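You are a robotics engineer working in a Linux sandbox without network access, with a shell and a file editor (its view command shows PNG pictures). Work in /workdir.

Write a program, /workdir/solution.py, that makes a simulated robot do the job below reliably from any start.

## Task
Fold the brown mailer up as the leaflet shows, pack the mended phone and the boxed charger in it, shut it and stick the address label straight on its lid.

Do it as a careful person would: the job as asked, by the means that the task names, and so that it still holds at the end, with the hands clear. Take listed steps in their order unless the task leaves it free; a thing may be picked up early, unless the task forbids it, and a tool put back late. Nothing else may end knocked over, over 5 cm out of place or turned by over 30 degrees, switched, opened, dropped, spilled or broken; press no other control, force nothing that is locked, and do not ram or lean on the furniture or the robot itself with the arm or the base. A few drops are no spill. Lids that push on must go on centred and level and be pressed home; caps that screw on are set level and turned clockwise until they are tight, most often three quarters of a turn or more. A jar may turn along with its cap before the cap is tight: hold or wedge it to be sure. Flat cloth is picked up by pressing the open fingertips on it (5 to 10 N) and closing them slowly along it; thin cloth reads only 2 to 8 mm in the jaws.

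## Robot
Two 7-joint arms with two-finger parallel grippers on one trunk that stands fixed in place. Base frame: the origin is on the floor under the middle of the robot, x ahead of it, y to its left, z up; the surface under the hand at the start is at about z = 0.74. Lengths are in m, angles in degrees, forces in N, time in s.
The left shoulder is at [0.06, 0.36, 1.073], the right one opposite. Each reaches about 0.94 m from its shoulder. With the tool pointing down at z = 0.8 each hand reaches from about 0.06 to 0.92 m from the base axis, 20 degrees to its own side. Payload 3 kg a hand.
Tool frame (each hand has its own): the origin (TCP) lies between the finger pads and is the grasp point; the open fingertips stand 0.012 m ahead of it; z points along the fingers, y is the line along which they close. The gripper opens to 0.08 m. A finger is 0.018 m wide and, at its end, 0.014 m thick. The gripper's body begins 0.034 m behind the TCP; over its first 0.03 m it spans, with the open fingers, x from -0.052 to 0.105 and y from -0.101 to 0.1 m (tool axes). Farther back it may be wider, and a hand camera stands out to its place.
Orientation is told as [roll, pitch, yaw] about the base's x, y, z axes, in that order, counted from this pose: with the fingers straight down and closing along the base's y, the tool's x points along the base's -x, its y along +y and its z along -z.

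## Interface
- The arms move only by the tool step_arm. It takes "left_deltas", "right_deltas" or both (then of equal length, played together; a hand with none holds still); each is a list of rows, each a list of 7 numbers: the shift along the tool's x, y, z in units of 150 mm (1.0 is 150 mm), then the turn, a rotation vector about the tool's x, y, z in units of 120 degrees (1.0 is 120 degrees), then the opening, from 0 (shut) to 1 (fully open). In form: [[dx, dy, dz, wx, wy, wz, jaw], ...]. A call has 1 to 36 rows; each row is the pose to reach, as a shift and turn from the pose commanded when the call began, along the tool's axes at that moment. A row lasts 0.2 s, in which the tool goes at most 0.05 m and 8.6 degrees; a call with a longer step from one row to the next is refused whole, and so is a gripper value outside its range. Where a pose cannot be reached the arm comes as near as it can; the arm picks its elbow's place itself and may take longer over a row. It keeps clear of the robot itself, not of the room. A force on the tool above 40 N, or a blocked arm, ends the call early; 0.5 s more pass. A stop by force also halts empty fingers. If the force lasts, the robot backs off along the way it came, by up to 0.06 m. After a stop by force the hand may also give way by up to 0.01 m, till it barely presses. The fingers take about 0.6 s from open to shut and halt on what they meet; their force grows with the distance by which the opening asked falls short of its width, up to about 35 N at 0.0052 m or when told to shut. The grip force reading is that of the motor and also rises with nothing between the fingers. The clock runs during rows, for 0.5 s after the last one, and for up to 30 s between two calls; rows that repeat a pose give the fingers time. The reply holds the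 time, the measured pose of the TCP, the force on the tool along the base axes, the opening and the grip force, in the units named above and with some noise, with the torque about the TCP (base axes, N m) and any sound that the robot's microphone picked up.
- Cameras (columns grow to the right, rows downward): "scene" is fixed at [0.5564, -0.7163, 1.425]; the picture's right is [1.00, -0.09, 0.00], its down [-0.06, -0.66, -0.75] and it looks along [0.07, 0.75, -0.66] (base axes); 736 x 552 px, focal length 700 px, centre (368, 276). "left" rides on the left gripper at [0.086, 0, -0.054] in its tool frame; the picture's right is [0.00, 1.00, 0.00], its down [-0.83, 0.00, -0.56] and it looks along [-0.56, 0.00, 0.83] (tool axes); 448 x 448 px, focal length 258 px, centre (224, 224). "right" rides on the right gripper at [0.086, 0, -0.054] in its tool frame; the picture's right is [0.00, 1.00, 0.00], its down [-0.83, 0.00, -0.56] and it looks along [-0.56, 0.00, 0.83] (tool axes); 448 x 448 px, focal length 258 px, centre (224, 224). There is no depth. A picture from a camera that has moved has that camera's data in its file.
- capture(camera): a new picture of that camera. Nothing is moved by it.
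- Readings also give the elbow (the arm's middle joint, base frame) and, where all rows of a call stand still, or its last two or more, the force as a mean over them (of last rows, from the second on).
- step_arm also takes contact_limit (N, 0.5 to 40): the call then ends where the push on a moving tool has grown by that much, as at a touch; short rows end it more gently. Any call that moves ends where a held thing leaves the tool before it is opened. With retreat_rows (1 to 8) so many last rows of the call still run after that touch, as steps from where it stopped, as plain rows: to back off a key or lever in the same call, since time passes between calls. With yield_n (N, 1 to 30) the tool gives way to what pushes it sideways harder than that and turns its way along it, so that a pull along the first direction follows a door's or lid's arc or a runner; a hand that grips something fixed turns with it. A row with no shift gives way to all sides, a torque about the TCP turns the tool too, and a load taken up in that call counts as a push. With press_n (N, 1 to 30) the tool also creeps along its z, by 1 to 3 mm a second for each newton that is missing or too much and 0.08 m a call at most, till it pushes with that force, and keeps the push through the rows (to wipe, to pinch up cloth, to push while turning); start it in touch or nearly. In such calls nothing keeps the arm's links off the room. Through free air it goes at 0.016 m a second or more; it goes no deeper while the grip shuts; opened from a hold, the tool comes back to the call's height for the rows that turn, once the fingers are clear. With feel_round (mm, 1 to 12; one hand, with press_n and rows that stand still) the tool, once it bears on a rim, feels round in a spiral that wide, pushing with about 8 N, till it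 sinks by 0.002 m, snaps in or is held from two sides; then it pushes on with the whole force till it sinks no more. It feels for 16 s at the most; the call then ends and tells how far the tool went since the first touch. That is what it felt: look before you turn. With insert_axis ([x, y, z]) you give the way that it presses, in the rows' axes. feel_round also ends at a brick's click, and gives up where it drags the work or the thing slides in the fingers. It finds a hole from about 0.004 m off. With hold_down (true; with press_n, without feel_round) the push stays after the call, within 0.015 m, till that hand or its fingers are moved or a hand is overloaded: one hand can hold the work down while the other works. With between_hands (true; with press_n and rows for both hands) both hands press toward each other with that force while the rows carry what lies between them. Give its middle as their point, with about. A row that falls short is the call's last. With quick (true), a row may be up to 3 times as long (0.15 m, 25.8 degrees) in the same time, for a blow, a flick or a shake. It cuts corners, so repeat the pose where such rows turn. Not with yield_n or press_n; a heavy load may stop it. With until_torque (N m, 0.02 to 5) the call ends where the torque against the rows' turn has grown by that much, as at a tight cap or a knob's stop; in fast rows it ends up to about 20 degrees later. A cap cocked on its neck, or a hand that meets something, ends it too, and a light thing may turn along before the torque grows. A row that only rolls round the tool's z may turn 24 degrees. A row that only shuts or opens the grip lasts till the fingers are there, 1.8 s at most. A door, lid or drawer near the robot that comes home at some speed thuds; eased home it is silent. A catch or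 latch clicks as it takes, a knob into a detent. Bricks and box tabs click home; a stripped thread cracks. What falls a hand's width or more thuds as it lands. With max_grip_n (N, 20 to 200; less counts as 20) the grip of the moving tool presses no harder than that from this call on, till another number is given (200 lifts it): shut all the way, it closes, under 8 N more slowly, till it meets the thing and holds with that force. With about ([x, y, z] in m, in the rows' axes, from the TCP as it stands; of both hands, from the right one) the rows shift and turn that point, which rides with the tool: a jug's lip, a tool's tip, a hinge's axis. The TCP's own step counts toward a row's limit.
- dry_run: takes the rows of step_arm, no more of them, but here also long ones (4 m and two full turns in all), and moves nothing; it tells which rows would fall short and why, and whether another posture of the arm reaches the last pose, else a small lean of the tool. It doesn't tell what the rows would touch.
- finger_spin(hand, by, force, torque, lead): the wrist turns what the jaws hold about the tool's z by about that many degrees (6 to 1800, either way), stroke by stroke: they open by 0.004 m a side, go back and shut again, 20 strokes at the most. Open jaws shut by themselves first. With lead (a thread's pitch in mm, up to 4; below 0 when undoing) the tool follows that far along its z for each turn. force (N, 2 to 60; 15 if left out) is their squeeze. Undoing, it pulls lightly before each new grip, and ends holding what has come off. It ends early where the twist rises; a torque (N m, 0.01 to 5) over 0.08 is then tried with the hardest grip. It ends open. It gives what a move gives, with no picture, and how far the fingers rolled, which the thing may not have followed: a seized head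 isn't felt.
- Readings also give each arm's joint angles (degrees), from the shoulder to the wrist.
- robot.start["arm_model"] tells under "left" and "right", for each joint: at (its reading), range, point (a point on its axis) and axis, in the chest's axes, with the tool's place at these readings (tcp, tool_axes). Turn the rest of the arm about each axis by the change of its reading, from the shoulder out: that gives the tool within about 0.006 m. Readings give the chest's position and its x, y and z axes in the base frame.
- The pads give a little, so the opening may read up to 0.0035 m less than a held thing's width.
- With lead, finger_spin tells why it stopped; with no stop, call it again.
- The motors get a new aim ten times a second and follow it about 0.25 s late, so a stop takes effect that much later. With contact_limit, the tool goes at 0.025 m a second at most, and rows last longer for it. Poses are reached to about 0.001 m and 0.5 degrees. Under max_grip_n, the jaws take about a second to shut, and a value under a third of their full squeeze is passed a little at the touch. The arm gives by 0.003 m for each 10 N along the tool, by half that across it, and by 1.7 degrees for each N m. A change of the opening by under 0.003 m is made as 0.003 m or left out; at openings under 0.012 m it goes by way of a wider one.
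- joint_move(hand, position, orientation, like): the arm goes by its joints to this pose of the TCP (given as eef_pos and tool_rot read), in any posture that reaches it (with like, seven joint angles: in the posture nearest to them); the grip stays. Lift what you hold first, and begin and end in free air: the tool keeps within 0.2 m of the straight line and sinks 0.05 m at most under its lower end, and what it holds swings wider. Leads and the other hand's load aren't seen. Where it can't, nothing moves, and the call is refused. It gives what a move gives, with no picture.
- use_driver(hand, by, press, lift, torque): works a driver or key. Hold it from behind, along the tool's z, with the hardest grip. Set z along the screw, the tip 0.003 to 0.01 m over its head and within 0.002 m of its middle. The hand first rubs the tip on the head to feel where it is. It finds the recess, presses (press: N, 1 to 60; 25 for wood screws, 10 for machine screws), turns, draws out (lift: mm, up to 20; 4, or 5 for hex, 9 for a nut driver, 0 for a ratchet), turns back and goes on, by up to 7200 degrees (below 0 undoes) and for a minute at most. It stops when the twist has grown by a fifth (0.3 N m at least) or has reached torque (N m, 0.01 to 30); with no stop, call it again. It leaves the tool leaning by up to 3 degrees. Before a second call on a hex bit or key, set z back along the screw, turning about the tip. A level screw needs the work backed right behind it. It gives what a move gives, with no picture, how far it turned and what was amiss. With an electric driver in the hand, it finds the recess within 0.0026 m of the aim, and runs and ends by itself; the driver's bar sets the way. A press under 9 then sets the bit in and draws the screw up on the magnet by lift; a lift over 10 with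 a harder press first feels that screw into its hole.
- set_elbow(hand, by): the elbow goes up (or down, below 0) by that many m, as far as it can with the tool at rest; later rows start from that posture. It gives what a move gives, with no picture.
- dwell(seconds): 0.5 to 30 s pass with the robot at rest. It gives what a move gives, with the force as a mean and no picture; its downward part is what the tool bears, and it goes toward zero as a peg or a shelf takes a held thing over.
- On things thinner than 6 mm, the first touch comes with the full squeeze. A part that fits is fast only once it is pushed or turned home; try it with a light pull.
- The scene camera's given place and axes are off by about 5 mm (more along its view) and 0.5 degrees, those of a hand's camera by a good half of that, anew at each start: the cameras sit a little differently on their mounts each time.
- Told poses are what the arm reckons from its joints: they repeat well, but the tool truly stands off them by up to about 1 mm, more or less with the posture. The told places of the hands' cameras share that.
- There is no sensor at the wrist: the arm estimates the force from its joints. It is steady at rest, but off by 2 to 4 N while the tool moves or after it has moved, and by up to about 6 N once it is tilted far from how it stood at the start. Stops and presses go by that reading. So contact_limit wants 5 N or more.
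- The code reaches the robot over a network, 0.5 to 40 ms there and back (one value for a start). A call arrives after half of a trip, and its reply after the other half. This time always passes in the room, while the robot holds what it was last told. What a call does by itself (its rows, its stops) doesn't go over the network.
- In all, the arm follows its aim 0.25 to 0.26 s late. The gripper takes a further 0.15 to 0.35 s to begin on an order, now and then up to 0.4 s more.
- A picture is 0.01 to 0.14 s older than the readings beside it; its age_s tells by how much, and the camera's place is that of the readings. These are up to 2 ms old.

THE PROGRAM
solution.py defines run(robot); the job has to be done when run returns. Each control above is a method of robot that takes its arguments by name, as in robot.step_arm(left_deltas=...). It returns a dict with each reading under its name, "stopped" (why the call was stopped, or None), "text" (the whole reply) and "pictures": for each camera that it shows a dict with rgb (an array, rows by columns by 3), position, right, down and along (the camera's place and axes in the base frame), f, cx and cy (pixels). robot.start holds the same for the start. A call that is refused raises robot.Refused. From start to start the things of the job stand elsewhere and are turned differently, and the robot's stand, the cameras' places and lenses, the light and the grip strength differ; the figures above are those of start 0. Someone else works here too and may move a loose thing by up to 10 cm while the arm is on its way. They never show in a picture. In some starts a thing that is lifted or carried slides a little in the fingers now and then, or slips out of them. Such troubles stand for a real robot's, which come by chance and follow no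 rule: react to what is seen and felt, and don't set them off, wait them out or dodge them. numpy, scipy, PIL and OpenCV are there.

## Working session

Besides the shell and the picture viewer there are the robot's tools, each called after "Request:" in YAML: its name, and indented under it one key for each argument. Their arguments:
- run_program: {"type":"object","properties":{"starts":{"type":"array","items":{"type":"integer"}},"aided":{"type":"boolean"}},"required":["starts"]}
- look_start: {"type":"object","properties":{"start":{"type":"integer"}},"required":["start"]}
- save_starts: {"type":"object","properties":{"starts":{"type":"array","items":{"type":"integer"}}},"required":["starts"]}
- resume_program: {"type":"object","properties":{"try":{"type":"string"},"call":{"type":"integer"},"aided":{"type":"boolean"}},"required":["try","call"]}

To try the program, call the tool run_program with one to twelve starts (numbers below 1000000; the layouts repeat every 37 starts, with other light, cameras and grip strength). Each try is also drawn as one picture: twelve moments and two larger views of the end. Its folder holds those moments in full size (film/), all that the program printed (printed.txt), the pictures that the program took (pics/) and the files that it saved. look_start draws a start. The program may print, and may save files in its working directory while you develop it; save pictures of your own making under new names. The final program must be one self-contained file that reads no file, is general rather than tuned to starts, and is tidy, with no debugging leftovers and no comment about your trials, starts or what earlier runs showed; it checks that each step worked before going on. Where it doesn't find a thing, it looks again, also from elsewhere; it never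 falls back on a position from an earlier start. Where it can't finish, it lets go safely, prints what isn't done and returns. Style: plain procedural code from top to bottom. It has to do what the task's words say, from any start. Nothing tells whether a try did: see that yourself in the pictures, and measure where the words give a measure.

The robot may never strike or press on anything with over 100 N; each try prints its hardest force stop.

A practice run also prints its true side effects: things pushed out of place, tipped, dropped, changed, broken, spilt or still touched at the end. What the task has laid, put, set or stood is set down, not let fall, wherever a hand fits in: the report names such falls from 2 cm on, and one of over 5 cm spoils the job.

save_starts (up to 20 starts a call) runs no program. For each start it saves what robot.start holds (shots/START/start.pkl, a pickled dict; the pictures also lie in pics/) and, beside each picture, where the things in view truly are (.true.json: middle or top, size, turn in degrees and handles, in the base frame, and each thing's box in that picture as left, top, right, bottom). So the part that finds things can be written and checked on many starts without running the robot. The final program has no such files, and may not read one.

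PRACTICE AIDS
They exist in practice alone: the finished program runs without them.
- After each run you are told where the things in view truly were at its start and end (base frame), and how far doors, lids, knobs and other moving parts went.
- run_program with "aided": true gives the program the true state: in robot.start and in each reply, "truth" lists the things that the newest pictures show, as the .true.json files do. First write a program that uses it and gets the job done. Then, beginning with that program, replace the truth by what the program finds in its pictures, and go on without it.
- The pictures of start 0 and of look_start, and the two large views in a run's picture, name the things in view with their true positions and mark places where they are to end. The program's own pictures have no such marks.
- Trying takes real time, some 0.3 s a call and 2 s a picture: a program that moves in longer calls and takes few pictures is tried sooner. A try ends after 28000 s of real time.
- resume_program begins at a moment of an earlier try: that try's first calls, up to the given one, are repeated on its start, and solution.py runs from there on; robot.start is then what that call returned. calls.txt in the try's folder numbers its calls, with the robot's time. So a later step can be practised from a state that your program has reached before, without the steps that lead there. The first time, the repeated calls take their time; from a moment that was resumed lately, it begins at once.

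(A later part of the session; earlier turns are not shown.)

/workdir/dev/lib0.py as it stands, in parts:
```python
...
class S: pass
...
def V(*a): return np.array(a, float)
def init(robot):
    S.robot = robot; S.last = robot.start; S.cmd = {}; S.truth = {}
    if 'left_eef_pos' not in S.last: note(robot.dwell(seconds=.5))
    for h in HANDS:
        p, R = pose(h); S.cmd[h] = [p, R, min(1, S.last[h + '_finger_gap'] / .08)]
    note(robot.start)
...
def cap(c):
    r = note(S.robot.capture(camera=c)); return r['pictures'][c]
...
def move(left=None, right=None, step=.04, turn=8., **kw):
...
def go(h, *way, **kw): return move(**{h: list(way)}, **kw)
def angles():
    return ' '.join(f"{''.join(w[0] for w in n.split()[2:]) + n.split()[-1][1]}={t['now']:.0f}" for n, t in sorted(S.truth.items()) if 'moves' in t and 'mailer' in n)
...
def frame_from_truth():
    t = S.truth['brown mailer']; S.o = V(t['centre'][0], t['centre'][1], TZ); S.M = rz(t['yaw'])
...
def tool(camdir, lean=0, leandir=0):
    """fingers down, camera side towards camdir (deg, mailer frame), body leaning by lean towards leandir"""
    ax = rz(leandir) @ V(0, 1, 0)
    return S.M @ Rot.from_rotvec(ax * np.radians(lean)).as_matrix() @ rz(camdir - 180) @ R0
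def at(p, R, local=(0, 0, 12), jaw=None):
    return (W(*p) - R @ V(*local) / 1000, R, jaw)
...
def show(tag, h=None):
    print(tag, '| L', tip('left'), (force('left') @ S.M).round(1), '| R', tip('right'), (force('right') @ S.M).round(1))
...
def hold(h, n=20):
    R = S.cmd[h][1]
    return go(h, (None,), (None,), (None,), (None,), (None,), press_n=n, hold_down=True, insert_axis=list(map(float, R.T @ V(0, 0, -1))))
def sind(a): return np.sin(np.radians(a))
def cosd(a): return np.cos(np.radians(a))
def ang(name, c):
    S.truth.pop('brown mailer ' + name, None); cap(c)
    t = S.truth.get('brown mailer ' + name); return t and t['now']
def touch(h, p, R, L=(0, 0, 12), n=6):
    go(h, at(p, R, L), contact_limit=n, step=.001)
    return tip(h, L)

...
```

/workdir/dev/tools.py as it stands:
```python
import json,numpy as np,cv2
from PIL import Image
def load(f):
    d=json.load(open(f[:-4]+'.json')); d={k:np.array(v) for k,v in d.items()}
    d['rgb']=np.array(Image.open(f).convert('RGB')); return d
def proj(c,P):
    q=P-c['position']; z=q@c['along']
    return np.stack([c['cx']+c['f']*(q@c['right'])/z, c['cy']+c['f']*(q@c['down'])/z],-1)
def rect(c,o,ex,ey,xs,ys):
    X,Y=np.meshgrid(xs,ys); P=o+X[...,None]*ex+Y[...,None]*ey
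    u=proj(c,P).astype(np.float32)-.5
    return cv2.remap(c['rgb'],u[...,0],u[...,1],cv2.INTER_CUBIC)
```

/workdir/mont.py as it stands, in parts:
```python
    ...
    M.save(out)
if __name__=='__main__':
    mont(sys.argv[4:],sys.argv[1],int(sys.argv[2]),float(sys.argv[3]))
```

View /workdir/view/a.png

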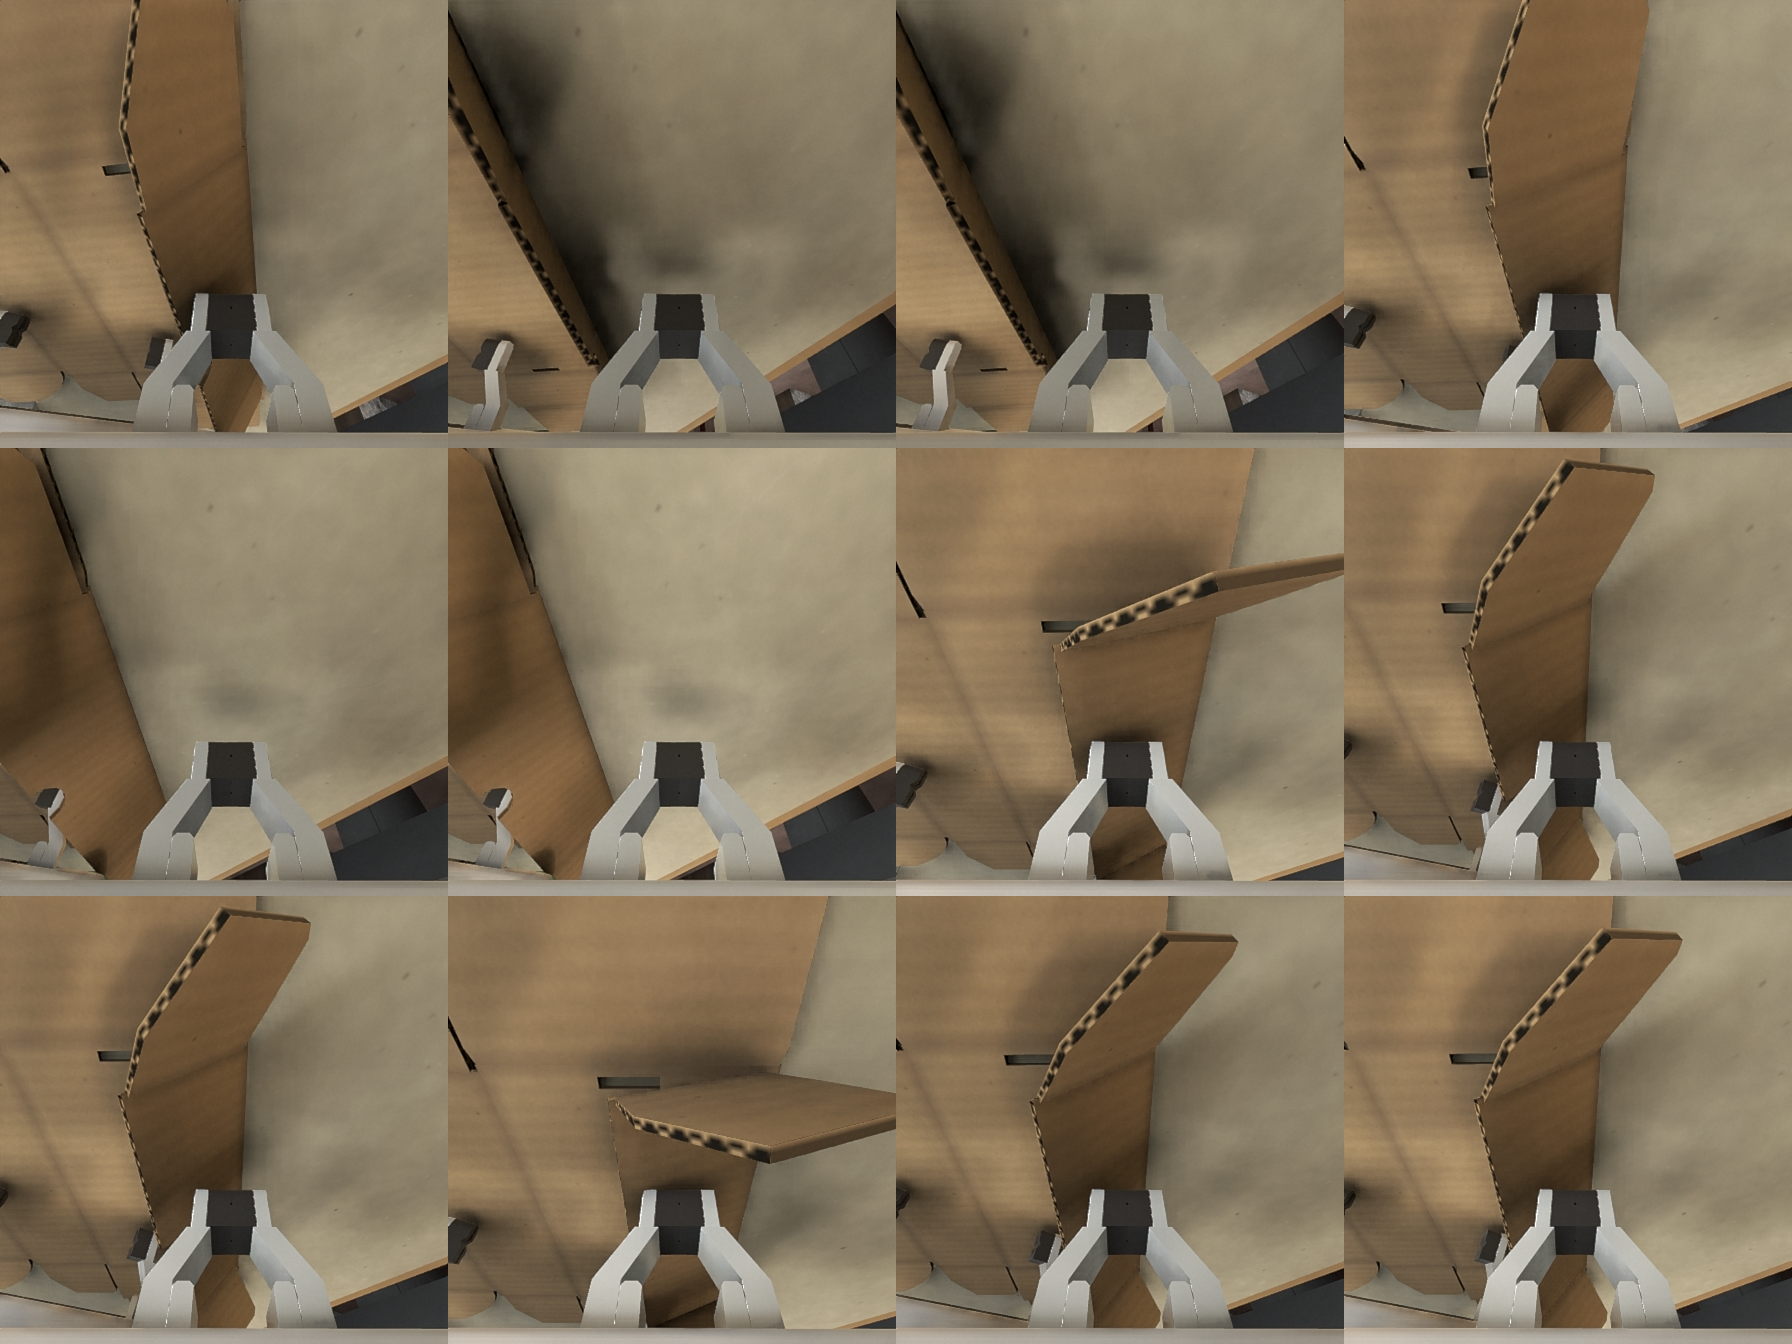

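```bash
cd /workdir; cat >> dev/lib0.py <<'EOF'
def sync(cams=('right', 'left', 'scene')):
    S.truth.pop('brown mailer', None)
    for c in cams:
        cap(c)
        if 'brown mailer' in S.truth: break
    frame_from_truth()
def rel(h, dx, dy, dz, jaw=None, **kw): return go(h, (S.cmd[h][0] + S.M @ V(dx, dy, dz) / 1000, None, jaw), **kw)
def allang(tag=''):
    for k in [k for k in S.truth if 'moves' in S.truth[k]]: del S.truth[k]
    for c in ('left', 'right', 'scene'): cap(c)
    print(tag, angles())
EOF
cat > dev/e6.py <<'EOF'
def run(robot):
    init(robot); sync()
    rel('left', 0, 0, 3); rel('left', 0, 70, 0); rel('left', -60, 0, 120)
    rel('right', 0, -70, 0); allang('free')
    sync(); RR = tool(0, 0, 0)
    L = (0, 13, 12) if (RR[:, 1] @ S.M[:, 1]) > 0 else (0, -13, 12)
    X = 30
    go('right', at((X, -100, 45), RR, L))
    rest = ang("front wall", "right"); print(rest)
    def pt(a):
        r = 46
        return (X, -51.5 - r * cosd(a) - 1.5 * sind(a), 1.5 + r * sind(a) - 1.5 * cosd(a))
    go('left', at((-50, 120, 15), tool(180, 20, 180), (9, 0, 12), 1))
    touch('left', (-50, 120, -5), tool(180, 20, 180), (9, 0, 12), n=8); hold('left', 22)
    for A in (100, 120, 140, 160, 170, 178, 185):
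        go('right', *[at(pt(a), RR, L) for a in np.arange(rest, A + .1, 5)], at(pt(A), RR, L)); rest = A
        show(f'to {A}: {ang("front wall", "right")} ear {ang("right front ear", "right")}')
    go('right', *[at(pt(a), RR, L) for a in np.arange(A, 70, -5)], at((X, -100, 45), RR, L))
    allang('rest')
EOF
cat dev/lib0.py dev/e6.py > solution.py
```

```text
(no output)
```

Request:
resume_program:
  try: "016_start2"
  call: 66
  aided: true

```text
start 2: the program ran to its end; ended at 113 s after 39 calls; force stops 1, the hardest at 40 N; side effects: parcel back is still touched; parcel lid is still touched; picture: runs/017_start2/film.png
truly, at the start (base frame, m): brown mailer middle [0.515, -0.114, 0.741], turned -87.0 degrees; mended phone middle [0.464, 0.164, 0.748], turned -140.0 degrees; brown mailer inside top [0.519, -0.114, 0.743], turned -87.0 degrees; boxed charger middle [0.675, 0.098, 0.749], turned -34.0 degrees; address label middle [0.684, -0.37, 0.815], turned -94.0 degrees; brown mailer right inner wall middle [0.524, -0.298, 0.741], turned to -0.0 degrees (shut 90.0, open 0.0); brown mailer right wall top middle [0.522, -0.266, 0.741], turned to -0.0 degrees (shut 90.0, open 0.0); brown mailer right outer wall middle [0.521, -0.234, 0.741], turned to -0.0 degrees (shut 90.0, open 0.0); label feeder middle [0.729, -0.374, 0.777], turned -94.0 degrees; brown mailer right back ear middle [0.599, -0.22, 0.741], turned to 0.0 degrees (shut 90.0, open 0.0); keypad middle [0.615, 0.37, 0.756], turned -90.0 degrees; brown mailer right front ear middle [0.441, -0.228, 0.741], turned to -0.0 degrees (shut 90.0, open 0.0); brown mailer right lid wing middle [0.68, -0.207, 0.741], turned to 0.0 degrees (shut 90.0, open 0.0); brown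 mailer left lid wing middle [0.67, -0.006, 0.741], turned to 0.0 degrees (shut 90.0, open 0.0); brown mailer left inner wall middle [0.507, 0.07, 0.741], turned to -0.0 degrees (shut 90.0, open 0.0); brown mailer left back ear middle [0.589, -0.001, 0.741], turned to 0.0 degrees (shut 90.0, open 0.0)
truly, at the end (base frame, m): brown mailer middle [0.571, -0.087, 0.742], turned -63.0 degrees; mended phone middle [0.464, 0.167, 0.748], turned -138.0 degrees; brown mailer inside top [0.575, -0.085, 0.743], turned -63.0 degrees; boxed charger middle [0.67, 0.144, 0.749], turned -54.0 degrees; brown mailer lid middle [0.713, -0.014, 0.741], turned to 0.0 degrees (shut 90.0, open 0.0); brown mailer back wall middle [0.643, -0.05, 0.741], turned to -0.0 degrees (shut 90.0, open 0.0); brown mailer front wall middle [0.501, -0.123, 0.752], turned to 21.0 degrees (shut 90.0, open 0.0); brown mailer left lid wing middle [0.667, 0.076, 0.742], turned to 1.0 degrees (shut 90.0, open 0.0); brown mailer left back ear middle [0.591, 0.047, 0.742], turned to 1.1 degrees (shut 90.0, open 0.0); brown mailer right front ear middle [0.553, -0.22, 0.751], turned to 0.0 degrees (shut 90.0, open 0.0); brown mailer tuck flap middle [0.78, 0.02, 0.742], turned to 0.1 degrees (shut 90.0, open 0.0); brown mailer left outer wall middle [0.516, 0.02, 0.742], turned to 0.2 degrees (shut 90.0, open 0.0); brown mailer left front ear middle [0.452, -0.024, 0.751], turned to -0.4 degrees (shut 90.0, open 0.0); brown mailer right lid wing middle [0.759, -0.103, 0.742], turned to 0.2 degrees (shut 90.0, open 0.0); brown mailer right outer wall middle [0.626, -0.193, 0.742], turned to 0.1 degrees (shut 90.0, open 0.0); brown mailer left wall top middle [0.501, 0.049, 0.742], turned to 0.2 degrees (shut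 90.0, open 0.0)
truly, parts that move: brown mailer right inner wall turns from 90 (shut) to 0 (open) degrees: -0 at the start, -0 to -0 on the way, -0 at the end; brown mailer right wall top turns from 90 (shut) to 0 (open) degrees: -0 at the start, -0.1 to -0 on the way, -0.1 at the end; brown mailer right outer wall turns from 90 (shut) to 0 (open) degrees: -0 at the start, -0 to 0.4 on the way, 0.1 at the end; brown mailer right back ear turns from 90 (shut) to 0 (open) degrees: 0 at the start, 0 to 0.1 on the way, 0.1 at the end; brown mailer right front ear turns from 90 (shut) to 0 (open) degrees: -0 at the start, -0 to -0 on the way, 0 at the end; brown mailer right lid wing turns from 90 (shut) to 0 (open) degrees: 0 at the start, 0 to 0.2 on the way, 0.2 at the end; brown mailer left lid wing turns from 90 (shut) to 0 (open) degrees: 0 at the start, 0 to 2.3 on the way, 1 at the end; brown mailer left inner wall turns from 90 (shut) to 0 (open) degrees: -0 at the start, -0.1 to -0 on the way, -0 at the end
free bwa=-0 fwa=29 lbea=1 lfea=-0 liwa=-0 llwi=1 lowa=0 lwto=0 li=0 rfea=0 tfl=0
28.6
to 100: 21.0 ear 0.0 | L [-41.5 120.2   5.7] [-8.7 -4.7 22.5] | R [ 29.5 -58.3  47.9] [ 0.3  0.1 -1.2]
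to 120: 21.0 ear 0.0 | L [-41.5 120.2   5.7] [-8.7 -4.5 21.9] | R [ 29.7 -42.6  43. ] [-0.5 -2.  -0.7]
to 140: 21.0 ear 0.0 | L [-41.5 120.2   5.7] [-8.6 -4.6 22.2] | R [ 30.1 -30.6  33.2] [-0.7 -2.   1.1]
to 160: 21.0 ear 0.0 | L [-41.4 120.3   5.7] [-8.6 -4.5 22.2] | R [ 29.7 -22.4  19.7] [-0.5  0.1 -0.2]
to 170: 21.0 ear 0.0 | L [-41.4 120.3   5.7] [-8.6 -4.6 22.2] | R [ 30.3 -20.   11.7] [-0.5 -0.8  0.2]
to 178: 21.0 ear 0.0 | L [-41.4 120.3   5.7] [-8.4 -4.4 21.9] | R [ 30.  -18.8   5.7] [-0.9 -0.9  0.2]
to 185: 21.0 ear 0.0 | L [-41.3 120.2   5.7] [-8.  -4.1 21.9] | R [ 29.9 -19.1   3.6] [-2.  -1.5  7.2]
rest bwa=-0 fwa=21 lbea=1 lfea=-0 llwi=1 lowa=0 lwto=0 li=0 rfea=0 rlwi=0 rowa=0 tfl=0
```

```bash
cd /workdir; tail -8 runs/016_start2/calls.txt; head -3 runs/016_start2/calls.txt
```

```text
91 115.5 s capture
92 116.2 s step_arm
93 119.5 s step_arm
94 119.5 s capture
95 123.2 s step_arm
96 123.2 s capture
97 153.7 s dwell
98 153.7 s capture
1 3.0 s step_arm
2 4.1 s step_arm
3 7.1 s step_arm
```

Request:
resume_program:
  try: "016_start2"
  call: 96
  aided: true

```text
start 2: the program ran to its end; ended at 146 s after 39 calls; force stops 2, the hardest at 41 N; side effects: parcel front is still touched; parcel back is still touched; parcel lid is still touched; picture: runs/018_start2/film.png
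truly, at the start (base frame, m): brown mailer middle [0.515, -0.114, 0.741], turned -87.0 degrees; mended phone middle [0.464, 0.164, 0.748], turned -140.0 degrees; brown mailer inside top [0.519, -0.114, 0.743], turned -87.0 degrees; boxed charger middle [0.675, 0.098, 0.749], turned -34.0 degrees; address label middle [0.684, -0.37, 0.815], turned -94.0 degrees; brown mailer right inner wall middle [0.524, -0.298, 0.741], turned to -0.0 degrees (shut 90.0, open 0.0); brown mailer right wall top middle [0.522, -0.266, 0.741], turned to -0.0 degrees (shut 90.0, open 0.0); brown mailer right outer wall middle [0.521, -0.234, 0.741], turned to -0.0 degrees (shut 90.0, open 0.0); label feeder middle [0.729, -0.374, 0.777], turned -94.0 degrees; brown mailer right back ear middle [0.599, -0.22, 0.741], turned to 0.0 degrees (shut 90.0, open 0.0); keypad middle [0.615, 0.37, 0.756], turned -90.0 degrees; brown mailer right front ear middle [0.441, -0.228, 0.741], turned to -0.0 degrees (shut 90.0, open 0.0); brown mailer right lid wing middle [0.68, -0.207, 0.741], turned to 0.0 degrees (shut 90.0, open 0.0); brown mailer left lid wing middle [0.67, -0.006, 0.741], turned to 0.0 degrees (shut 90.0, open 0.0); brown mailer left inner wall middle [0.507, 0.07, 0.741], turned to -0.0 degrees (shut 90.0, open 0.0); brown mailer left back ear middle [0.589, -0.001, 0.741], turned to 0.0 degrees (shut 90.0, open 0.0)
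truly, at the end (base frame, m): brown mailer middle [0.592, -0.071, 0.741], turned -46.0 degrees; mended phone middle [0.457, 0.173, 0.748], turned -144.0 degrees; brown mailer inside top [0.595, -0.069, 0.743], turned -46.0 degrees; boxed charger middle [0.656, 0.176, 0.749], turned -87.0 degrees; brown mailer front wall middle [0.574, -0.088, 0.751], turned to 161.0 degrees (shut 90.0, open 0.0); brown mailer back wall middle [0.65, -0.016, 0.741], turned to -0.0 degrees (shut 90.0, open 0.0); brown mailer right front ear middle [0.633, -0.161, 0.771], turned to -74.6 degrees (shut 90.0, open 0.0); brown mailer lid middle [0.707, 0.039, 0.741], turned to 0.0 degrees (shut 90.0, open 0.0); brown mailer left lid wing middle [0.638, 0.112, 0.742], turned to 0.8 degrees (shut 90.0, open 0.0); brown mailer left back ear middle [0.573, 0.063, 0.742], turned to 1.1 degrees (shut 90.0, open 0.0); brown mailer right outer wall middle [0.675, -0.158, 0.742], turned to 0.2 degrees (shut 90.0, open 0.0); brown mailer left front ear middle [0.504, -0.027, 0.771], turned to -74.6 degrees (shut 90.0, open 0.0); brown mailer right wall top middle [0.697, -0.182, 0.742], turned to -0.1 degrees (shut 90.0, open 0.0); brown mailer tuck flap middle [0.761, 0.091, 0.742], turned to 0.1 degrees (shut 90.0, open 0.0); brown mailer right back ear middle [0.725, -0.096, 0.742], turned to 0.2 degrees (shut 90.0, open 0.0); brown mailer left outer wall middle [0.509, 0.015, 0.742], turned to 0.2 degrees (shut 90.0, open 0.0)
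truly, parts that move: brown mailer right inner wall turns from 90 (shut) to 0 (open) degrees: -0 at the start, -0 to -0 on the way, -0 at the end; brown mailer right wall top turns from 90 (shut) to 0 (open) degrees: -0 at the start, -0.1 to -0 on the way, -0.1 at the end; brown mailer right outer wall turns from 90 (shut) to 0 (open) degrees: -0 at the start, -0 to 0.2 on the way, 0.2 at the end; brown mailer right back ear turns from 90 (shut) to 0 (open) degrees: 0 at the start, 0 to 0.2 on the way, 0.2 at the end; brown mailer right front ear turns from 90 (shut) to 0 (open) degrees: -0 at the start, -76.3 to -0 on the way, -74.6 at the end; brown mailer right lid wing turns from 90 (shut) to 0 (open) degrees: 0 at the start, 0 to 0.1 on the way, 0.1 at the end; brown mailer left lid wing turns from 90 (shut) to 0 (open) degrees: 0 at the start, 0 to 1 on the way, 0.8 at the end; brown mailer left inner wall turns from 90 (shut) to 0 (open) degrees: -0 at the start, -0 to -0 on the way, -0 at the end
free bwa=-0 fwa=91 lbea=1 lfea=-36 llwi=1 lowa=0 li=0 rfea=-36 riwa=-0 rowa=0 rwto=-0
91.0
to 100: 98.2 ear -36.5 | L [-41.7 120.    5.5] [-10.2  -2.8  21.6] | R [ 29.5 -59.   47.5] [ 0.4 -1.5 -1.6]
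to 120: 117.9 ear -36.5 | L [-41.6 120.1   5.5] [-10.1  -2.9  21.9] | R [ 29.9 -44.3  42.9] [-0.9 -3.8  0.2]
to 140: 138.5 ear -36.5 | L [-41.6 120.    5.5] [-9.7 -2.9 22.1] | R [ 29.9 -31.5  32.9] [-0.5 -3.1  1.5]
to 160: 152.8 ear -44.3 | L [-41.4 120.2   5.6] [-9.1 -2.3 21.5] | R [ 29.9 -24.   22.8] [-0.7 -9.7  8.3]
to 170: 159.7 ear -65.0 | L [-41.5 120.3   5.7] [-9.  -2.2 21.5] | R [ 30.2 -21.3  17.5] [-1.1 -9.2 13.2]
to 178: 162.8 ear -76.3 | L [-41.4 120.3   5.7] [-8.3 -1.6 20.6] | R [ 29.9 -20.2  14.2] [ -3.9 -13.1  21.7]
STOP stopped in row 3 (right hand): the force on the tool passed its limit at 40 N (the readings are from after the stop); the commanded pose is now the measured one
to 185: 161.2 ear -76.2 | L [-42.  121.4   6.2] [-3.7 -0.5  2.8] | R [ 31.7 -18.2  17. ] [ 0.6 -2.5  6.8]
STOP stopped in row 3 (right hand): the force on the tool passed its limit at 41 N (the readings are from after the stop); the commanded pose is now the measured one
rest bwa=-0 fwa=161 lbea=1 lfea=-75 llwi=1 lowa=0 li=0 rbea=0 rfea=-75 rowa=0 rwto=-0 tfl=0
```

```bash
cd /workdir
python3 - <<'EOF'
import os
for g in ('osmesa','egl'):
    r=os.system(f"MUJOCO_GL={g} python3 -c \"import mujoco;print(mujoco.__version__);m=mujoco.MjModel.from_xml_string('<mujoco><worldbody><geom size=\\\"1\\\"/></worldbody></mujoco>');d=mujoco.MjData(m);r=mujoco.Renderer(m,64,64);mujoco.mj_forward(m,d);r.update_scene(d);print(r.render().mean())\" 2>&1 | tail -2")
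EOF
python3 -c "
import pickle;s=pickle.load(open('shots/2/start.pkl','rb'));print(s.keys());print(s['arm_model']);print(s['text'])"
```

```text
                                        ^^^^^^^^^^^^^^^^
AttributeError: 'NoneType' object has no attribute 'glGetError'
                         ^^^^^^^^^^^^^^^^^^^^^^^^^^^^^^
AttributeError: 'NoneType' object has no attribute 'eglQueryString'
dict_keys(['stopped', 'text', 'clock', 'left_eef_pos', 'left_tool_rot', 'left_wrist_force', 'left_ft_torque', 'left_finger_gap', 'left_finger_force', 'left_joint angles', 'left_elbow', 'right_eef_pos', 'right_tool_rot', 'right_wrist_force', 'right_ft_torque', 'right_finger_gap', 'right_finger_force', 'right_joint angles', 'right_elbow', 'chest position', 'chest axes', 'pictures', 'arm_model'])
{'left': {'at': [9.83, 14.14, 5.21, 99.98, -1.32, 66.0, 15.4], 'range': [[-164.0, 164.0], [-99.0, 99.0], [-164.0, 164.0], [6.0, 174.0], [-164.0, 164.0], [-33.0, 179.0], [-209.0, 119.0]], 'point': [[0.06, 0.36, 0.0], [0.06, 0.36, 0.0], [0.1361, 0.3468, 0.3064], [0.2133, 0.3258, 0.2864], [0.5842, 0.2254, 0.2051], [0.5842, 0.2254, 0.2051], [0.6689, 0.202, 0.098]], 'axis': [[0.0, 0.0, -1.0], [0.1707, 0.9853, 0.0], [-0.2407, 0.0417, -0.9697], [0.2567, 0.9662, -0.0222], [-0.8802, 0.2432, 0.4076], [0.2659, 0.964, -0.0011], [0.0013, 0.0008, 1.0]], 'slides': [False, False, False, False, False, False, False], 'tcp': [0.6688, 0.2019, -0.002], 'tool_axes': [[-1.0, 0.0003, 0.0013], [0.0003, 1.0, -0.0008], [-0.0013, -0.0008, -1.0]]}, 'right': {'at': [0.41, -8.77, 3.5, 127.18, 0.61, 61.55, 3.58], 'range': [[-164.0, 164.0], [-99.0, 99.0], [-164.0, 164.0], [6.0, 174.0], [-164.0, 164.0], [-33.0, 179.0], [-209.0, 119.0]], 'point': [[0.06, -0.36, 0.0], [0.06, -0.36, 0.0], [0.0118, -0.3603, 0.3123], [0.0931, -0.3547, 0.3249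], [0.4693, -0.3303, 0.2147], [0.4693, -0.3303, 0.2147], [0.5572, -0.3248, 0.1077]], 'axis': [[0.0, 0.0, 1.0], [-0.0071, 1.0, 0.0], [-0.1525, -0.0011, 0.9883], [-0.0674, 0.9977, -0.0093], [0.8778, 0.0549, -0.4759], [-0.0624, 0.9981, 0.0], [0.0006, 0.0001, -1.0]], 'slides': [False, False, False, False, False, False, False], 'tcp': [0.5573, -0.3248, 0.0077], 'tool_axes': [[-1.0, 0.0001, -0.0006], [0.0001, 1.0, 0.0001], [0.0006, 0.0001, -1.0]]}}
clock: 0.0
left_eef_pos: [0.6688, 0.2019, 1.071]
left_tool_rot: [0.0, 0.1, 0.0]
left_wrist_force: [0.0, 0.0, 0.0]
left_ft_torque: [0.0, 0.0, 0.0]
left_finger_gap: 0.0801
left_finger_force: 0.1
left_joint angles: [9.8, 14.1, 5.2, 100.0, -1.3, 66.0, 15.4]
left_elbow: [0.213, 0.326, 1.3589]
right_eef_pos: [0.5573, -0.3247, 1.0806]
right_tool_rot: [0.0, 0.0, 0.0]
right_wrist_force: [0.0, 0.0, 0.0]
right_ft_torque: [0.0, 0.0, 0.0]
right_finger_gap: 0.0801
right_finger_force: 0.0
right_joint angles: [0.4, -8.8, 3.5, 127.2, 0.6, 61.5, 3.6]
right_elbow: [0.0929, -0.3549, 1.398]
chest position: [-0.0001, -0.0, 1.0729]
chest axes: [[1.0, 0.0, 0.0], [0.0, 1.0, 0.0], [0.0, 0.0, 1.0]]
```

```bash
cd /workdir; cat > dev/sim.py <<'EOF'
"""Rough replica (floating hands) with the robot's API, for designing paths."""
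import numpy as np, mujoco, cv2, pickle, os
from scipy.spatial.transform import Rotation as Rot
from scipy.spatial import ConvexHull
R0 = np.diag([-1., 1., -1.])
def rect(x0, x1, y0, y1): return [(x0, y0), (x1, y0), (x1, y1), (x0, y1)]
PAN = {'base': (None, None, None, 0, [rect(-82, 82, -51.5, 51.5)] + [[(s * x, y) for x, y in r] for s in (1, -1) for r in (rect(82, 87, 11, 51.5), rect(82, 87, -51.5, -11), rect(87, 91, -51.5, 51.5))]),
       'front wall': ('base', (0, -51.5), (-1, 0, 0), 175, [rect(-87.5, -10, -109.5, -51.5), rect(10, 87.5, -109.5, -51.5), rect(-10, 10, -100, -51.5)]),
       'back wall': ('base', (0, 51.5), (1, 0, 0), 175, [rect(-87.5, 87.5, 51.5, 109.4)]),
       'lid': ('back wall', (0, 109.4), (1, 0, 0), 159, [rect(-79.5, 79.5, 109.4, 209.1)]),
       'tuck flap': ('lid', (0, 209.1), (1, 0, 0), 149, [[(-74.5, 209.1), (74.5, 209.1), (74.5, 239), (68.6, 253), (54.5, 259), (-54.5, 259), (-68.6, 253), (-74.5, 239)]])}
for s, n in ((1, 'right'), (-1, 'left')):
    m = lambda P, t=1: [[(s * x, t * y) for x, y in P]]
    ear = [(87.5, 54), (135, 54), (135, 90), (110, 106), (87.5, 107)]
    PAN[n + ' front ear'] = ('front wall', (s * 87.5, -54), (0, -s, 0), 53, m(ear, -1))
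    PAN[n + ' back ear'] = ('back wall', (s * 87.5, 54), (0, -s, 0), 53, m(ear))
    PAN[n + ' outer wall'] = ('base', (s * 91, 0), (0, -s, 0), 103, m(rect(91, 149, -52, 52)))
    PAN[n + ' wall top'] = (n + ' outer wall', (s * 149, 0), (0, -s, 0), 100, m(rect(149, 155.6, -50, 50)))
    PAN[n + ' inner wall'] = (n + ' wall top', (s * 155.6, 0), (0, -s, 0), 96, m([(155.6, -48), (211.5, -45.5), (211.5, 45.5), (155.6, 48)]) + m(rect(211.5, 214, -8, 8)))
    PAN[n + ' lid wing'] = ('lid', (s * 79.5, 111), (0, -s, 0), 91, m([(79.5, 111), (100, 120), (117, 138), (128, 153), (128, 183), (79.5, 202)]))
def box(x0, x1, y0, y1, z0, z1): return [(x, y, z) for x in (x0, x1) for y in (y0, y1) for z in (z0, z1)]
def cyl(r, z0, z1, cx=0, cy=0): return [(cx + r * np.cos(a), cy + r * np.sin(a), z) for a in np.arange(12) * np.pi / 6 for z in (z0, z1)]
CAM = [tuple(np.array([86, 0, -54]) + Rot.from_euler('y', -34, degrees=True).apply(p)) for p in box(-18, 18, -18, 18, -24, 4)]
HAND = {'body': box(-19, 19, -97, 97, -34, -36) + box(-26, 26, -101, 101, -42, -60) + box(-31, 31, -85, 85, -70, -100) + box(-20, 20, -102, 102, -60, -100),
        'sensor': box(-52, -30, -18, 18, -80, -40), 'camera': CAM, 'stalk': [(x, y, z + d) for x, z in ((28, -98), (90, -66)) for y in (-6, 6) for d in (-6, 6)],
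        'link7': cyl(44, -100, -250), 'knob': box(-20, 20, 0, 90, -112, -150)}
FING = {'pad': box(-9, 9, 0, 13, -7, 12), 'slant': [(x, y, z) for x in (-9, 9) for y, z in ((6, -7), (13, -7), (15, -23), (24, -23))], 'mount': box(-10, 10, 10, 24, -34, -23)}
def build(mu_t, mu_c, mu_f):
    assets, S = [], {}
    def geom(name, pts, o=(0, 0, 0), extra=''):
        P = (np.array(pts, float) - o) / 1000; S[name] = P
        lo, hi = P.min(0), P.max(0)
        if len(P) == 8 and all(len(np.unique(P[:, i].round(6))) == 2 for i in range(3)):
            S[name] = P - (lo + hi) / 2
            return f'<geom name="{name}" type="box" pos="{" ".join(map(str, (lo + hi) / 2))}" size="{" ".join(map(str, (hi - lo) / 2))}" {extra}/>'
        assets.append(f'<mesh name="{name}" vertex="{" ".join(map(str, P.ravel()))}"/>')
        return f'<geom name="{name}" type="mesh" mesh="{name}" {extra}/>'
    def panel(n, po):
        par, piv, ax, L, polys = PAN[n]; o = np.array([*(piv or (0, 0)), 1.5])
        x = f'<body name="{n}" pos="{" ".join(map(str, (o - po) / 1000))}">'
        x += '<freejoint name="mailer"/>' if par is None else f'<joint name="{n}" axis="{" ".join(map(str, ax))}" stiffness="{.4 * L / 175}" damping="{.004 * L / 175}" armature="2e-5" frictionloss="{.008 * L / 175}"/>'
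        for i, p in enumerate(polys): x += geom(f'{n}#{i}', [(a, b, z) for a, b in p for z in (0, 3)], o, f'density="200" friction="{mu_c}"')
        return x + ''.join(panel(k, o) for k in PAN if PAN[k][0] == n) + '</body>'
    w = panel('base', np.zeros(3))
    for h, ct in (('left', 2), ('right', 4)):
        e = f'contype="{ct}" conaffinity="{7 - ct}" density="1" '
        w += f'<body name="{h}" gravcomp="1"><freejoint name="{h}"/><inertial pos="0 0 0" mass="3" diaginertia=".03 .03 .03"/>' + ''.join(geom(f'{h[0].upper()}.{k}', v, extra=e + 'friction=".6"') for k, v in HAND.items())
        for s in (1, -1):
            w += f'<body name="{h}{s}" gravcomp="1"><joint name="{h}{s}" type="slide" axis="0 {s} 0" range="0 .04" damping="150"/><inertial pos="0 0 0" mass=".1" diaginertia="1e-4 1e-4 1e-4"/>'
            w += ''.join(geom(f'{h[0].upper()}.{k}{"+" if s > 0 else "-"}', [(x, s * y, z) for x, y, z in v], extra=e + f'friction="{mu_f}"') for k, v in FING.items()) + '</body>'
        w += '</body>'
    for n, sz, ms in (('mended phone', (25, 59, 8.5), .1), ('boxed charger', (26, 37, 9.5), .05)):
        w += f'<body name="{n}"><freejoint name="{n}"/>' + geom(n, box(-sz[0], sz[0], -sz[1], sz[1], -sz[2], sz[2]), extra=f'mass="{ms}" friction=".5"') + '</body>'
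    xml = f'''<mujoco><option timestep=".001" integrator="implicitfast" cone="elliptic" impratio="10"/><default><geom solref=".003 1" solimp=".98 .995 .001"/></default><asset>{"".join(assets)}</asset>
    <worldbody><geom name="table" type="plane" pos="0 0 .74" size="2 2 1" friction="{mu_t}" priority="1"/>{w}</worldbody>
    <equality>{"".join(f'<joint joint1="{h}1" joint2="{h}-1" solref=".004 1"/>' for h in ("left", "right"))}</equality></mujoco>'''
    return mujoco.MjModel.from_xml_string(xml)
class Refused(Exception): pass
class Robot:
    Refused = Refused
    def __init__(s, state=None, at=(.52, -.06, -90), mu_t=.45, mu_c=.5, mu_f=1.1, angles=None):
        s.m = m = build(mu_t, mu_c, mu_f); s.d = d = mujoco.MjData(m); s.sim = True
        s.hn = [n for n in PAN if n != 'base']; s.hq = np.array([m.joint(n).qposadr[0] for n in s.hn])
        s.put('mailer', (at[0], at[1], .7415), Rot.from_euler('z', at[2], degrees=True).as_matrix())
        s.put('mended phone', (.5, .6, .7485), np.eye(3)); s.put('boxed charger', (.7, .6, .7495), np.eye(3))
        s.cmd = {'left': [np.array([.54, .25, 1.03]), R0, 1.], 'right': [np.array([.6, -.25, 1.]), R0, 1.]}
        for h in s.cmd:
            s.put(h, *s.cmd[h][:2])
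            for k in (1, -1): d.joint(f'{h}{k}').qpos = .04
        s.push = {'left': np.zeros(3), 'right': np.zeros(3)}; s.rest = np.zeros(16); s.aim = {h: list(c) for h, c in s.cmd.items()}; s.grip = {h: 35 for h in s.cmd}
        if state:
            z = pickle.load(open(f'/workdir/dev/states/{state}.pkl', 'rb')); d.qpos[:] = z['q']; s.rest = z['rest']; s.cmd = z['cmd']; s.push = z['push']; s.aim = z['aim']
        for n, (a, r) in (angles or {}).items(): i = s.hn.index(n); d.qpos[s.hq[i]] = np.radians(a); s.rest[i] = r
        s.F = {h: np.zeros(3) for h in s.cmd}; s.touch = {}; s.frames = []; s.film = 0
        mujoco.mj_forward(m, d); s.run(.1); s.start = s.reply()
    def put(s, n, p, R): s.d.joint(n).qpos[:] = [*p, *Rot.from_matrix(R).as_quat(scalar_first=True)]
    def save(s, name):
        os.makedirs('/workdir/dev/states', exist_ok=True)
        pickle.dump(dict(q=s.d.qpos.copy(), rest=s.rest, cmd=s.cmd, push=s.push, aim=s.aim), open(f'/workdir/dev/states/{name}.pkl', 'wb'))
    def pose(s, h): b = s.d.body(h); return b.xpos.copy(), b.xmat.reshape(3, 3).copy()
    def run(s, T, goal=None, lim=40, F0=None):
        m, d = s.m, s.d; n = max(1, round(T / .005)); a0 = {h: list(a) for h, a in s.aim.items()}
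        rv = {h: Rot.from_matrix(g[1] @ a0[h][1].T).as_rotvec() for h, g in (goal or {}).items()}
        for i in range(n):
            for h in s.cmd:
                if goal and h in goal:
                    t = (i + 1) / n; s.aim[h][0] = a0[h][0] + t * (goal[h][0] - a0[h][0]); s.aim[h][1] = cv2.Rodrigues(rv[h] * t)[0] @ a0[h][1]
                s.aim[h][2] += np.clip(s.cmd[h][2] - s.aim[h][2], -.005 / .6, .005 / .6)
            th = np.degrees(d.qpos[s.hq])
            s.rest = np.maximum(s.rest, np.where(th > 0, .575 * (th - 14.5), np.minimum(th - 14.5, -200)))
            s.rest = np.minimum(s.rest, np.where(th < 0, .575 * (th + 14.5), th + 14.5))
            m.qpos_spring[s.hq] = np.radians(s.rest)
            for k in range(5):
                for h in s.cmd:
                    b = d.body(h); R = b.xmat.reshape(3, 3); j = d.joint(h); e = s.aim[h][0] - b.xpos; z = R[:, 2]
                    F = 6667 * e - 3334 * z * (z @ e) + s.push[h]; s.F[h] += .05 * (-F + 220 * j.qvel[:3] - s.F[h])
                    E = s.aim[h][1] @ R.T
                    b.xfrc_applied[:3] = F - 220 * j.qvel[:3]
                    b.xfrc_applied[3:] = 33.7 * .5 * np.array([E[2, 1] - E[1, 2], E[0, 2] - E[2, 0], E[1, 0] - E[0, 1]]) - 1.8 * R @ j.qvel[3:]
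                    for q in (1, -1):
                        jj = d.joint(f'{h}{q}'); jj.qfrc_applied = min(s.grip[h], max(-s.grip[h], 13000 * (s.aim[h][2] * .04 - (.002 if s.aim[h][2] == 0 else 0) - jj.qpos[0])))
                mujoco.mj_step(m, d)
            if i % 10 == 0: s.log()
            for h in (goal or {}):
                if np.linalg.norm(s.F[h]) > 40: return f'{h} hand: force passed its limit at 40 N'
                if F0 and np.linalg.norm(s.F[h] - F0[h]) > lim: return 'the push grew by as much as was asked'
    def log(s):
        f = np.zeros(6); acc = {}
        for i in range(s.d.ncon):
            c = s.d.contact[i]; k = tuple(sorted(s.m.geom(g).name.split('#')[0] for g in c.geom)); mujoco.mj_contactForce(s.m, s.d, i, f); acc[k] = acc.get(k, 0) + f[0]
        for k, v in acc.items(): s.touch[k] = max(s.touch.get(k, 0), v)
    def contacts(s, lim=1.):
        sh = lambda n: n if n[1] == '.' or ' ' not in n else ''.join(w[0] for w in n.split()[:-1]) + n.split()[-1][:2]
        o = ' '.join(f'{sh(a)}/{sh(b)}={v:.0f}' for (a, b), v in sorted(s.touch.items()) if v > lim and not ('table' in (a, b) and a[1] != '.')); s.touch = {}; return o
    def truth(s):
        out = [dict(name='brown mailer ' + n, now=round(float(np.degrees(s.d.qpos[q])), 1), moves='turns') for n, q in zip(s.hn, s.hq)]
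        for n, b in (('brown mailer', 'base'), ('mended phone',) * 2, ('boxed charger',) * 2):
            p, R = s.pose(b); out.append(dict(name=n, centre=p, yaw=round(float(np.degrees(np.arctan2(R[1, 0], R[0, 0]))), 1), tilt=round(float(np.degrees(np.arccos(min(1, R[2, 2]))))))) 
        return out
    def reply(s, stopped=None):
        r = dict(stopped=stopped, text='', clock=s.d.time, truth=s.truth(), pictures={c: {} for c in ('left', 'right', 'scene')})
        for h in s.cmd:
            p, R = s.pose(h); r[h + '_eef_pos'] = p; r[h + '_tool_rot'] = Rot.from_matrix(R @ R0).as_euler('xyz', degrees=True)
            r[h + '_wrist_force'] = s.F[h].copy(); r[h + '_finger_gap'] = float(2 * s.d.joint(h + '1').qpos[0])
        return r
    def capture(s, camera): return s.reply()
    def dwell(s, seconds): s.run(min(seconds, 1)); return s.reply()
    def step_arm(s, left_deltas=None, right_deltas=None, contact_limit=None, press_n=None, hold_down=False, insert_axis=None, max_grip_n=None):
        rows = {h: r for h, r in (('left', left_deltas), ('right', right_deltas)) if r}; c0 = {h: list(s.cmd[h]) for h in rows}; F0 = {h: s.F[h].copy() for h in rows}; stop = None
        for h in rows:
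            s.push[h] = np.zeros(3)
            if max_grip_n: s.grip[h] = min(35, max_grip_n)
        for i in range(len(next(iter(rows.values())))):
            T = .2
            for h, r in rows.items():
                r = np.array(r[i]); p, R = c0[h][0] + c0[h][1] @ r[:3] * .15, c0[h][1] @ Rot.from_rotvec(np.radians(r[3:6] * 120)).as_matrix()
                dist = np.linalg.norm(p - s.cmd[h][0])
                if dist > .0501: raise Refused('step too long')
                if contact_limit: T = max(T, dist / .025)
                if dist < 1e-6 and r[6] != s.cmd[h][2]: T = max(T, .7)
                s.cmd[h] = [p, R, r[6]]
                if press_n: s.push[h] = c0[h][1] @ np.array(insert_axis or (0, 0, 1.)) * press_n * min(1, (i + 1) / 3)
            stop = s.run(T, {h: s.cmd[h] for h in rows}, contact_limit or 99, F0 if contact_limit else None)
            if s.film and i % s.film == s.film - 1: s.snap()
            if stop: break
        if stop or press_n:
            for h in rows:
                if stop: s.push[h] *= 0
                s.cmd[h][:2] = s.pose(h); s.aim[h][:2] = s.pose(h)
        s.run(.25)
        if press_n and not hold_down:
            for h in rows: s.push[h] *= 0
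        return s.reply(stop)
    view = dict(az=-90, el=25, c=(0, 30, 50), w=420)
    def snap(s, tag='', **kw): s.frames.append(render(s.m, s.d, tag, **{**s.view, **kw}))
    def sheet(s, f='/workdir/view/a.png', cols=4, most=16):
        fr = s.frames if len(s.frames) <= most else [s.frames[int(i)] for i in np.linspace(0, len(s.frames) - 1, most)]
        fr = fr + [fr[0] * 0] * (-len(fr) % cols); cv2.imwrite(f, np.vstack([np.hstack(fr[i:i + cols]) for i in range(0, len(fr), cols)])); s.frames = []
_H = {}
def render(m, d, tag, az, el, c, w, size=(400, 300), frame=None):
    """orthographic; az = direction (mailer frame) from which it is seen"""
    b = d.body('base'); yaw = np.arctan2(b.xmat[3], b.xmat[0]); o = np.array([*b.xpos[:2], .74]); M = Rot.from_euler('z', yaw).as_matrix()
    a, e = np.radians([az, el]); out = np.array([np.cos(a) * np.cos(e), np.sin(a) * np.cos(e), np.sin(e)]); rt = np.array([-np.sin(a), np.cos(a), 0]); A = np.array([rt, -np.cross(out, rt), out])
    img = np.full((size[1], size[0], 3), 235, np.uint8); zb = np.full(size[::-1], -1e9); idb = np.zeros(size[::-1], int); k = size[0] / w
    for g in range(1, m.ngeom):
        if g not in _H:
            P = np.array(box(-1, 1, -1, 1, -1, 1)) * m.geom_size[g] if m.geom_type[g] == 6 else m.mesh_vert[m.mesh_vertadr[m.geom_dataid[g]]:][:m.mesh_vertnum[m.geom_dataid[g]]].astype(float)
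            _H[g] = P, ConvexHull(P)
        P, H = _H[g]; R = d.geom_xmat[g].reshape(3, 3); Q = (((P @ R.T + d.geom_xpos[g] - o) @ M) * 1000 - c) @ A.T * k + [size[0] / 2, size[1] / 2, 0]; N = H.equations[:, :3] @ R.T @ M @ A.T; nm = m.geom(g).name
        col = np.array((230, 170, 150) if nm[:2] == 'L.' else (150, 150, 235) if nm[:2] == 'R.' else (90, 190, 90) if nm[:4] in ('mend', 'boxe') else (90, 160, 215))
        for t, n in zip(H.simplices, N):
            if n[2] < .02: continue
            T = Q[t]; x0, y0 = np.maximum(T[:, :2].min(0).astype(int), 0); x1, y1 = np.minimum(T[:, :2].max(0).astype(int) + 2, size)
            if x1 <= x0 or y1 <= y0: continue
            mk = np.zeros((y1 - y0, x1 - x0), np.uint8); cv2.fillConvexPoly(mk, ((T[:, :2] - [x0, y0]) * 16).astype(np.int32), 1, shift=4)
            yy, xx = np.mgrid[y0:y1, x0:x1]; z = np.clip(T[0, 2] - (n[0] * (xx - T[0, 0]) + n[1] * (yy - T[0, 1])) / n[2], T[:, 2].min(), T[:, 2].max()); ok = (mk > 0) & (z > zb[y0:y1, x0:x1])
            zb[y0:y1, x0:x1][ok] = z[ok]; idb[y0:y1, x0:x1][ok] = m.geom_bodyid[g]; img[y0:y1, x0:x1][ok] = col * (.65 + .35 * n @ np.array([.4, -.6, .69]))
    img[:-1, :-1][(idb[1:, :-1] != idb[:-1, :-1]) | (idb[:-1, 1:] != idb[:-1, :-1])] = 40
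    cv2.putText(img, f'{tag} {d.time:.1f}', (3, 14), 0, .45, (0, 0, 0)); img[-1] = img[:, -1] = 0
    return img
EOF
cat > dev/t0.py <<'EOF'
import sys,time; sys.path.insert(0,'/workdir/dev')
from lib0 import *; import sim
r=sim.Robot(); init(r); frame_from_truth(); t=time.time()
RL = tool(180, 18, 180); RR = tool(0, 0, 0)
move(left=[at((-70, 5, 100), RL, jaw=1)], right=[at((60, -135, 120), RR, jaw=0)])
go('left', at((-65, 0, 10), RL, (9, 0, 12))); touch('left', (-65, 0, -5), RL, (9, 0, 12), n=8); hold('left', 27); show('hold')
L = (0, 13, 12) if (RR[:, 1] @ S.M[:, 1]) > 0 else (0, -13, 12); X=65
go('right', at((X, -116, 6), RR, L)); z = touch('right', (X, -116, -5), RR, L)[2] + .5; show('table')
go('right', at((X, -105, z), RR, L), step=.003); show('in'); r.snap()
go('right', *[at((X, -51.5 - (53.5 - a / 8) * cosd(a), z + (53.5 - a / 8) * sind(a)), RR, L) for a in range(5, 31, 5)]); show(f'arc {ang("front wall", "right")}'); r.snap(az=0,el=5); r.snap(az=-50,w=600); print(r.contacts()); r.sheet(cols=3)
print(time.time()-t, r.d.time)
EOF
python3 dev/t0.py
```

```text
hold | L [-56.5  -0.    5.7] [ 0.3 -0.  27. ] | R [  60. -135.  120.] [-0. -0. -0.]
table | L [-56.5  -0.    5.7] [ 0.3 -0.  27. ] | R [  65. -129.   -0.] [-0. -0.  0.]
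in | L [-56.6   0.4   5.7] [-0.7  2.2 26.8] | R [  65.6 -119.4    0.5] [ 3.7 -9.3 -0.1]
arc 26.5 | L [-57.4   1.5   5.9] [-5.2 10.1 27. ] | R [  65.8 -110.1   26.7] [  5.4 -16.2   4.6]
L.pad+/bwa=10 L.pad+/base=8 L.pad-/base=10 L.pad-/fwa=19 R.pad+/table=3 R.pad-/fwa=18 R.pad-/table=3
3.7282755374908447 12.114999999998725
```

View /workdir/view/a.png

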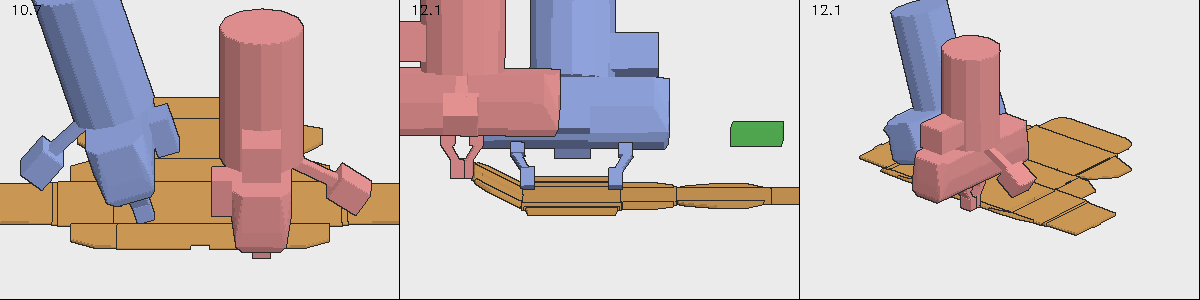

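```bash
cd /workdir; cat > dev/maps.py <<'EOF'
import sys,json,numpy as np,cv2; sys.path.insert(0,'/workdir/dev')
from tools import *; from sim import PAN
def things(n):
    T={}
    for c in ('scene','left','right'):
        for t in json.load(open(f'/workdir/shots/{n}/pics/000_{c}.true.json'))['things']: T[t['name']]=t
    return T
if __name__=='__main__':
  out=[];k=.0036
  ys=np.arange(.62,-.62,-k); xs=np.arange(1.1,.28,-k)
  for n in range(int(sys.argv[1]),int(sys.argv[2])):
    im=np.zeros((len(xs),len(ys),3),np.uint8)
    for c in ('left','right','scene'):
        C=load(f'/workdir/shots/{n}/pics/000_{c}.png')
        if c!='scene': C['rgb'][290:]=0
        a=rect(C,np.array([0,0,.74]),np.array([0,1.,0]),np.array([1.,0,0]),ys,xs); m=(a.sum(2)>0)&((im.sum(2)==0)); im[m]=a[m]
    im=im[...,::-1].copy(); px=lambda P:np.int32(np.c_[(.62-P[:,1])/k,(1.1-P[:,0])/k])
    for nm,t in things(n).items():
        if 'size' not in t or 'centre' not in t: continue
        a=np.radians(t['yaw']);R=np.array([[np.cos(a),-np.sin(a)],[np.sin(a),np.cos(a)]])
        if nm=='brown mailer':
            for p in PAN.values():
                for q in p[4]: cv2.polylines(im,[px(np.array(q)@R.T/1000+t['centre'][:2])],1,(255,255,255))
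        else: cv2.polylines(im,[px(np.array([(1,1),(1,-1),(-1,-1),(-1,1)])*t['size'][:2]/2@R.T+t['centre'][:2])],1,(0,255,0) if nm[:4] in('mend','boxe') else (0,255,255) if 'label' in nm else (255,0,255))
    cv2.putText(im,str(n),(3,15),0,.6,(0,0,255),2); out.append(im)
  out+=[out[0]*0]*(-len(out)%5); cv2.imwrite('/workdir/view/a.png',np.vstack([np.hstack(out[i:i+5]) for i in range(0,len(out),5)]))
EOF
python3 dev/maps.py 0 25
```

```text
(no output)
```

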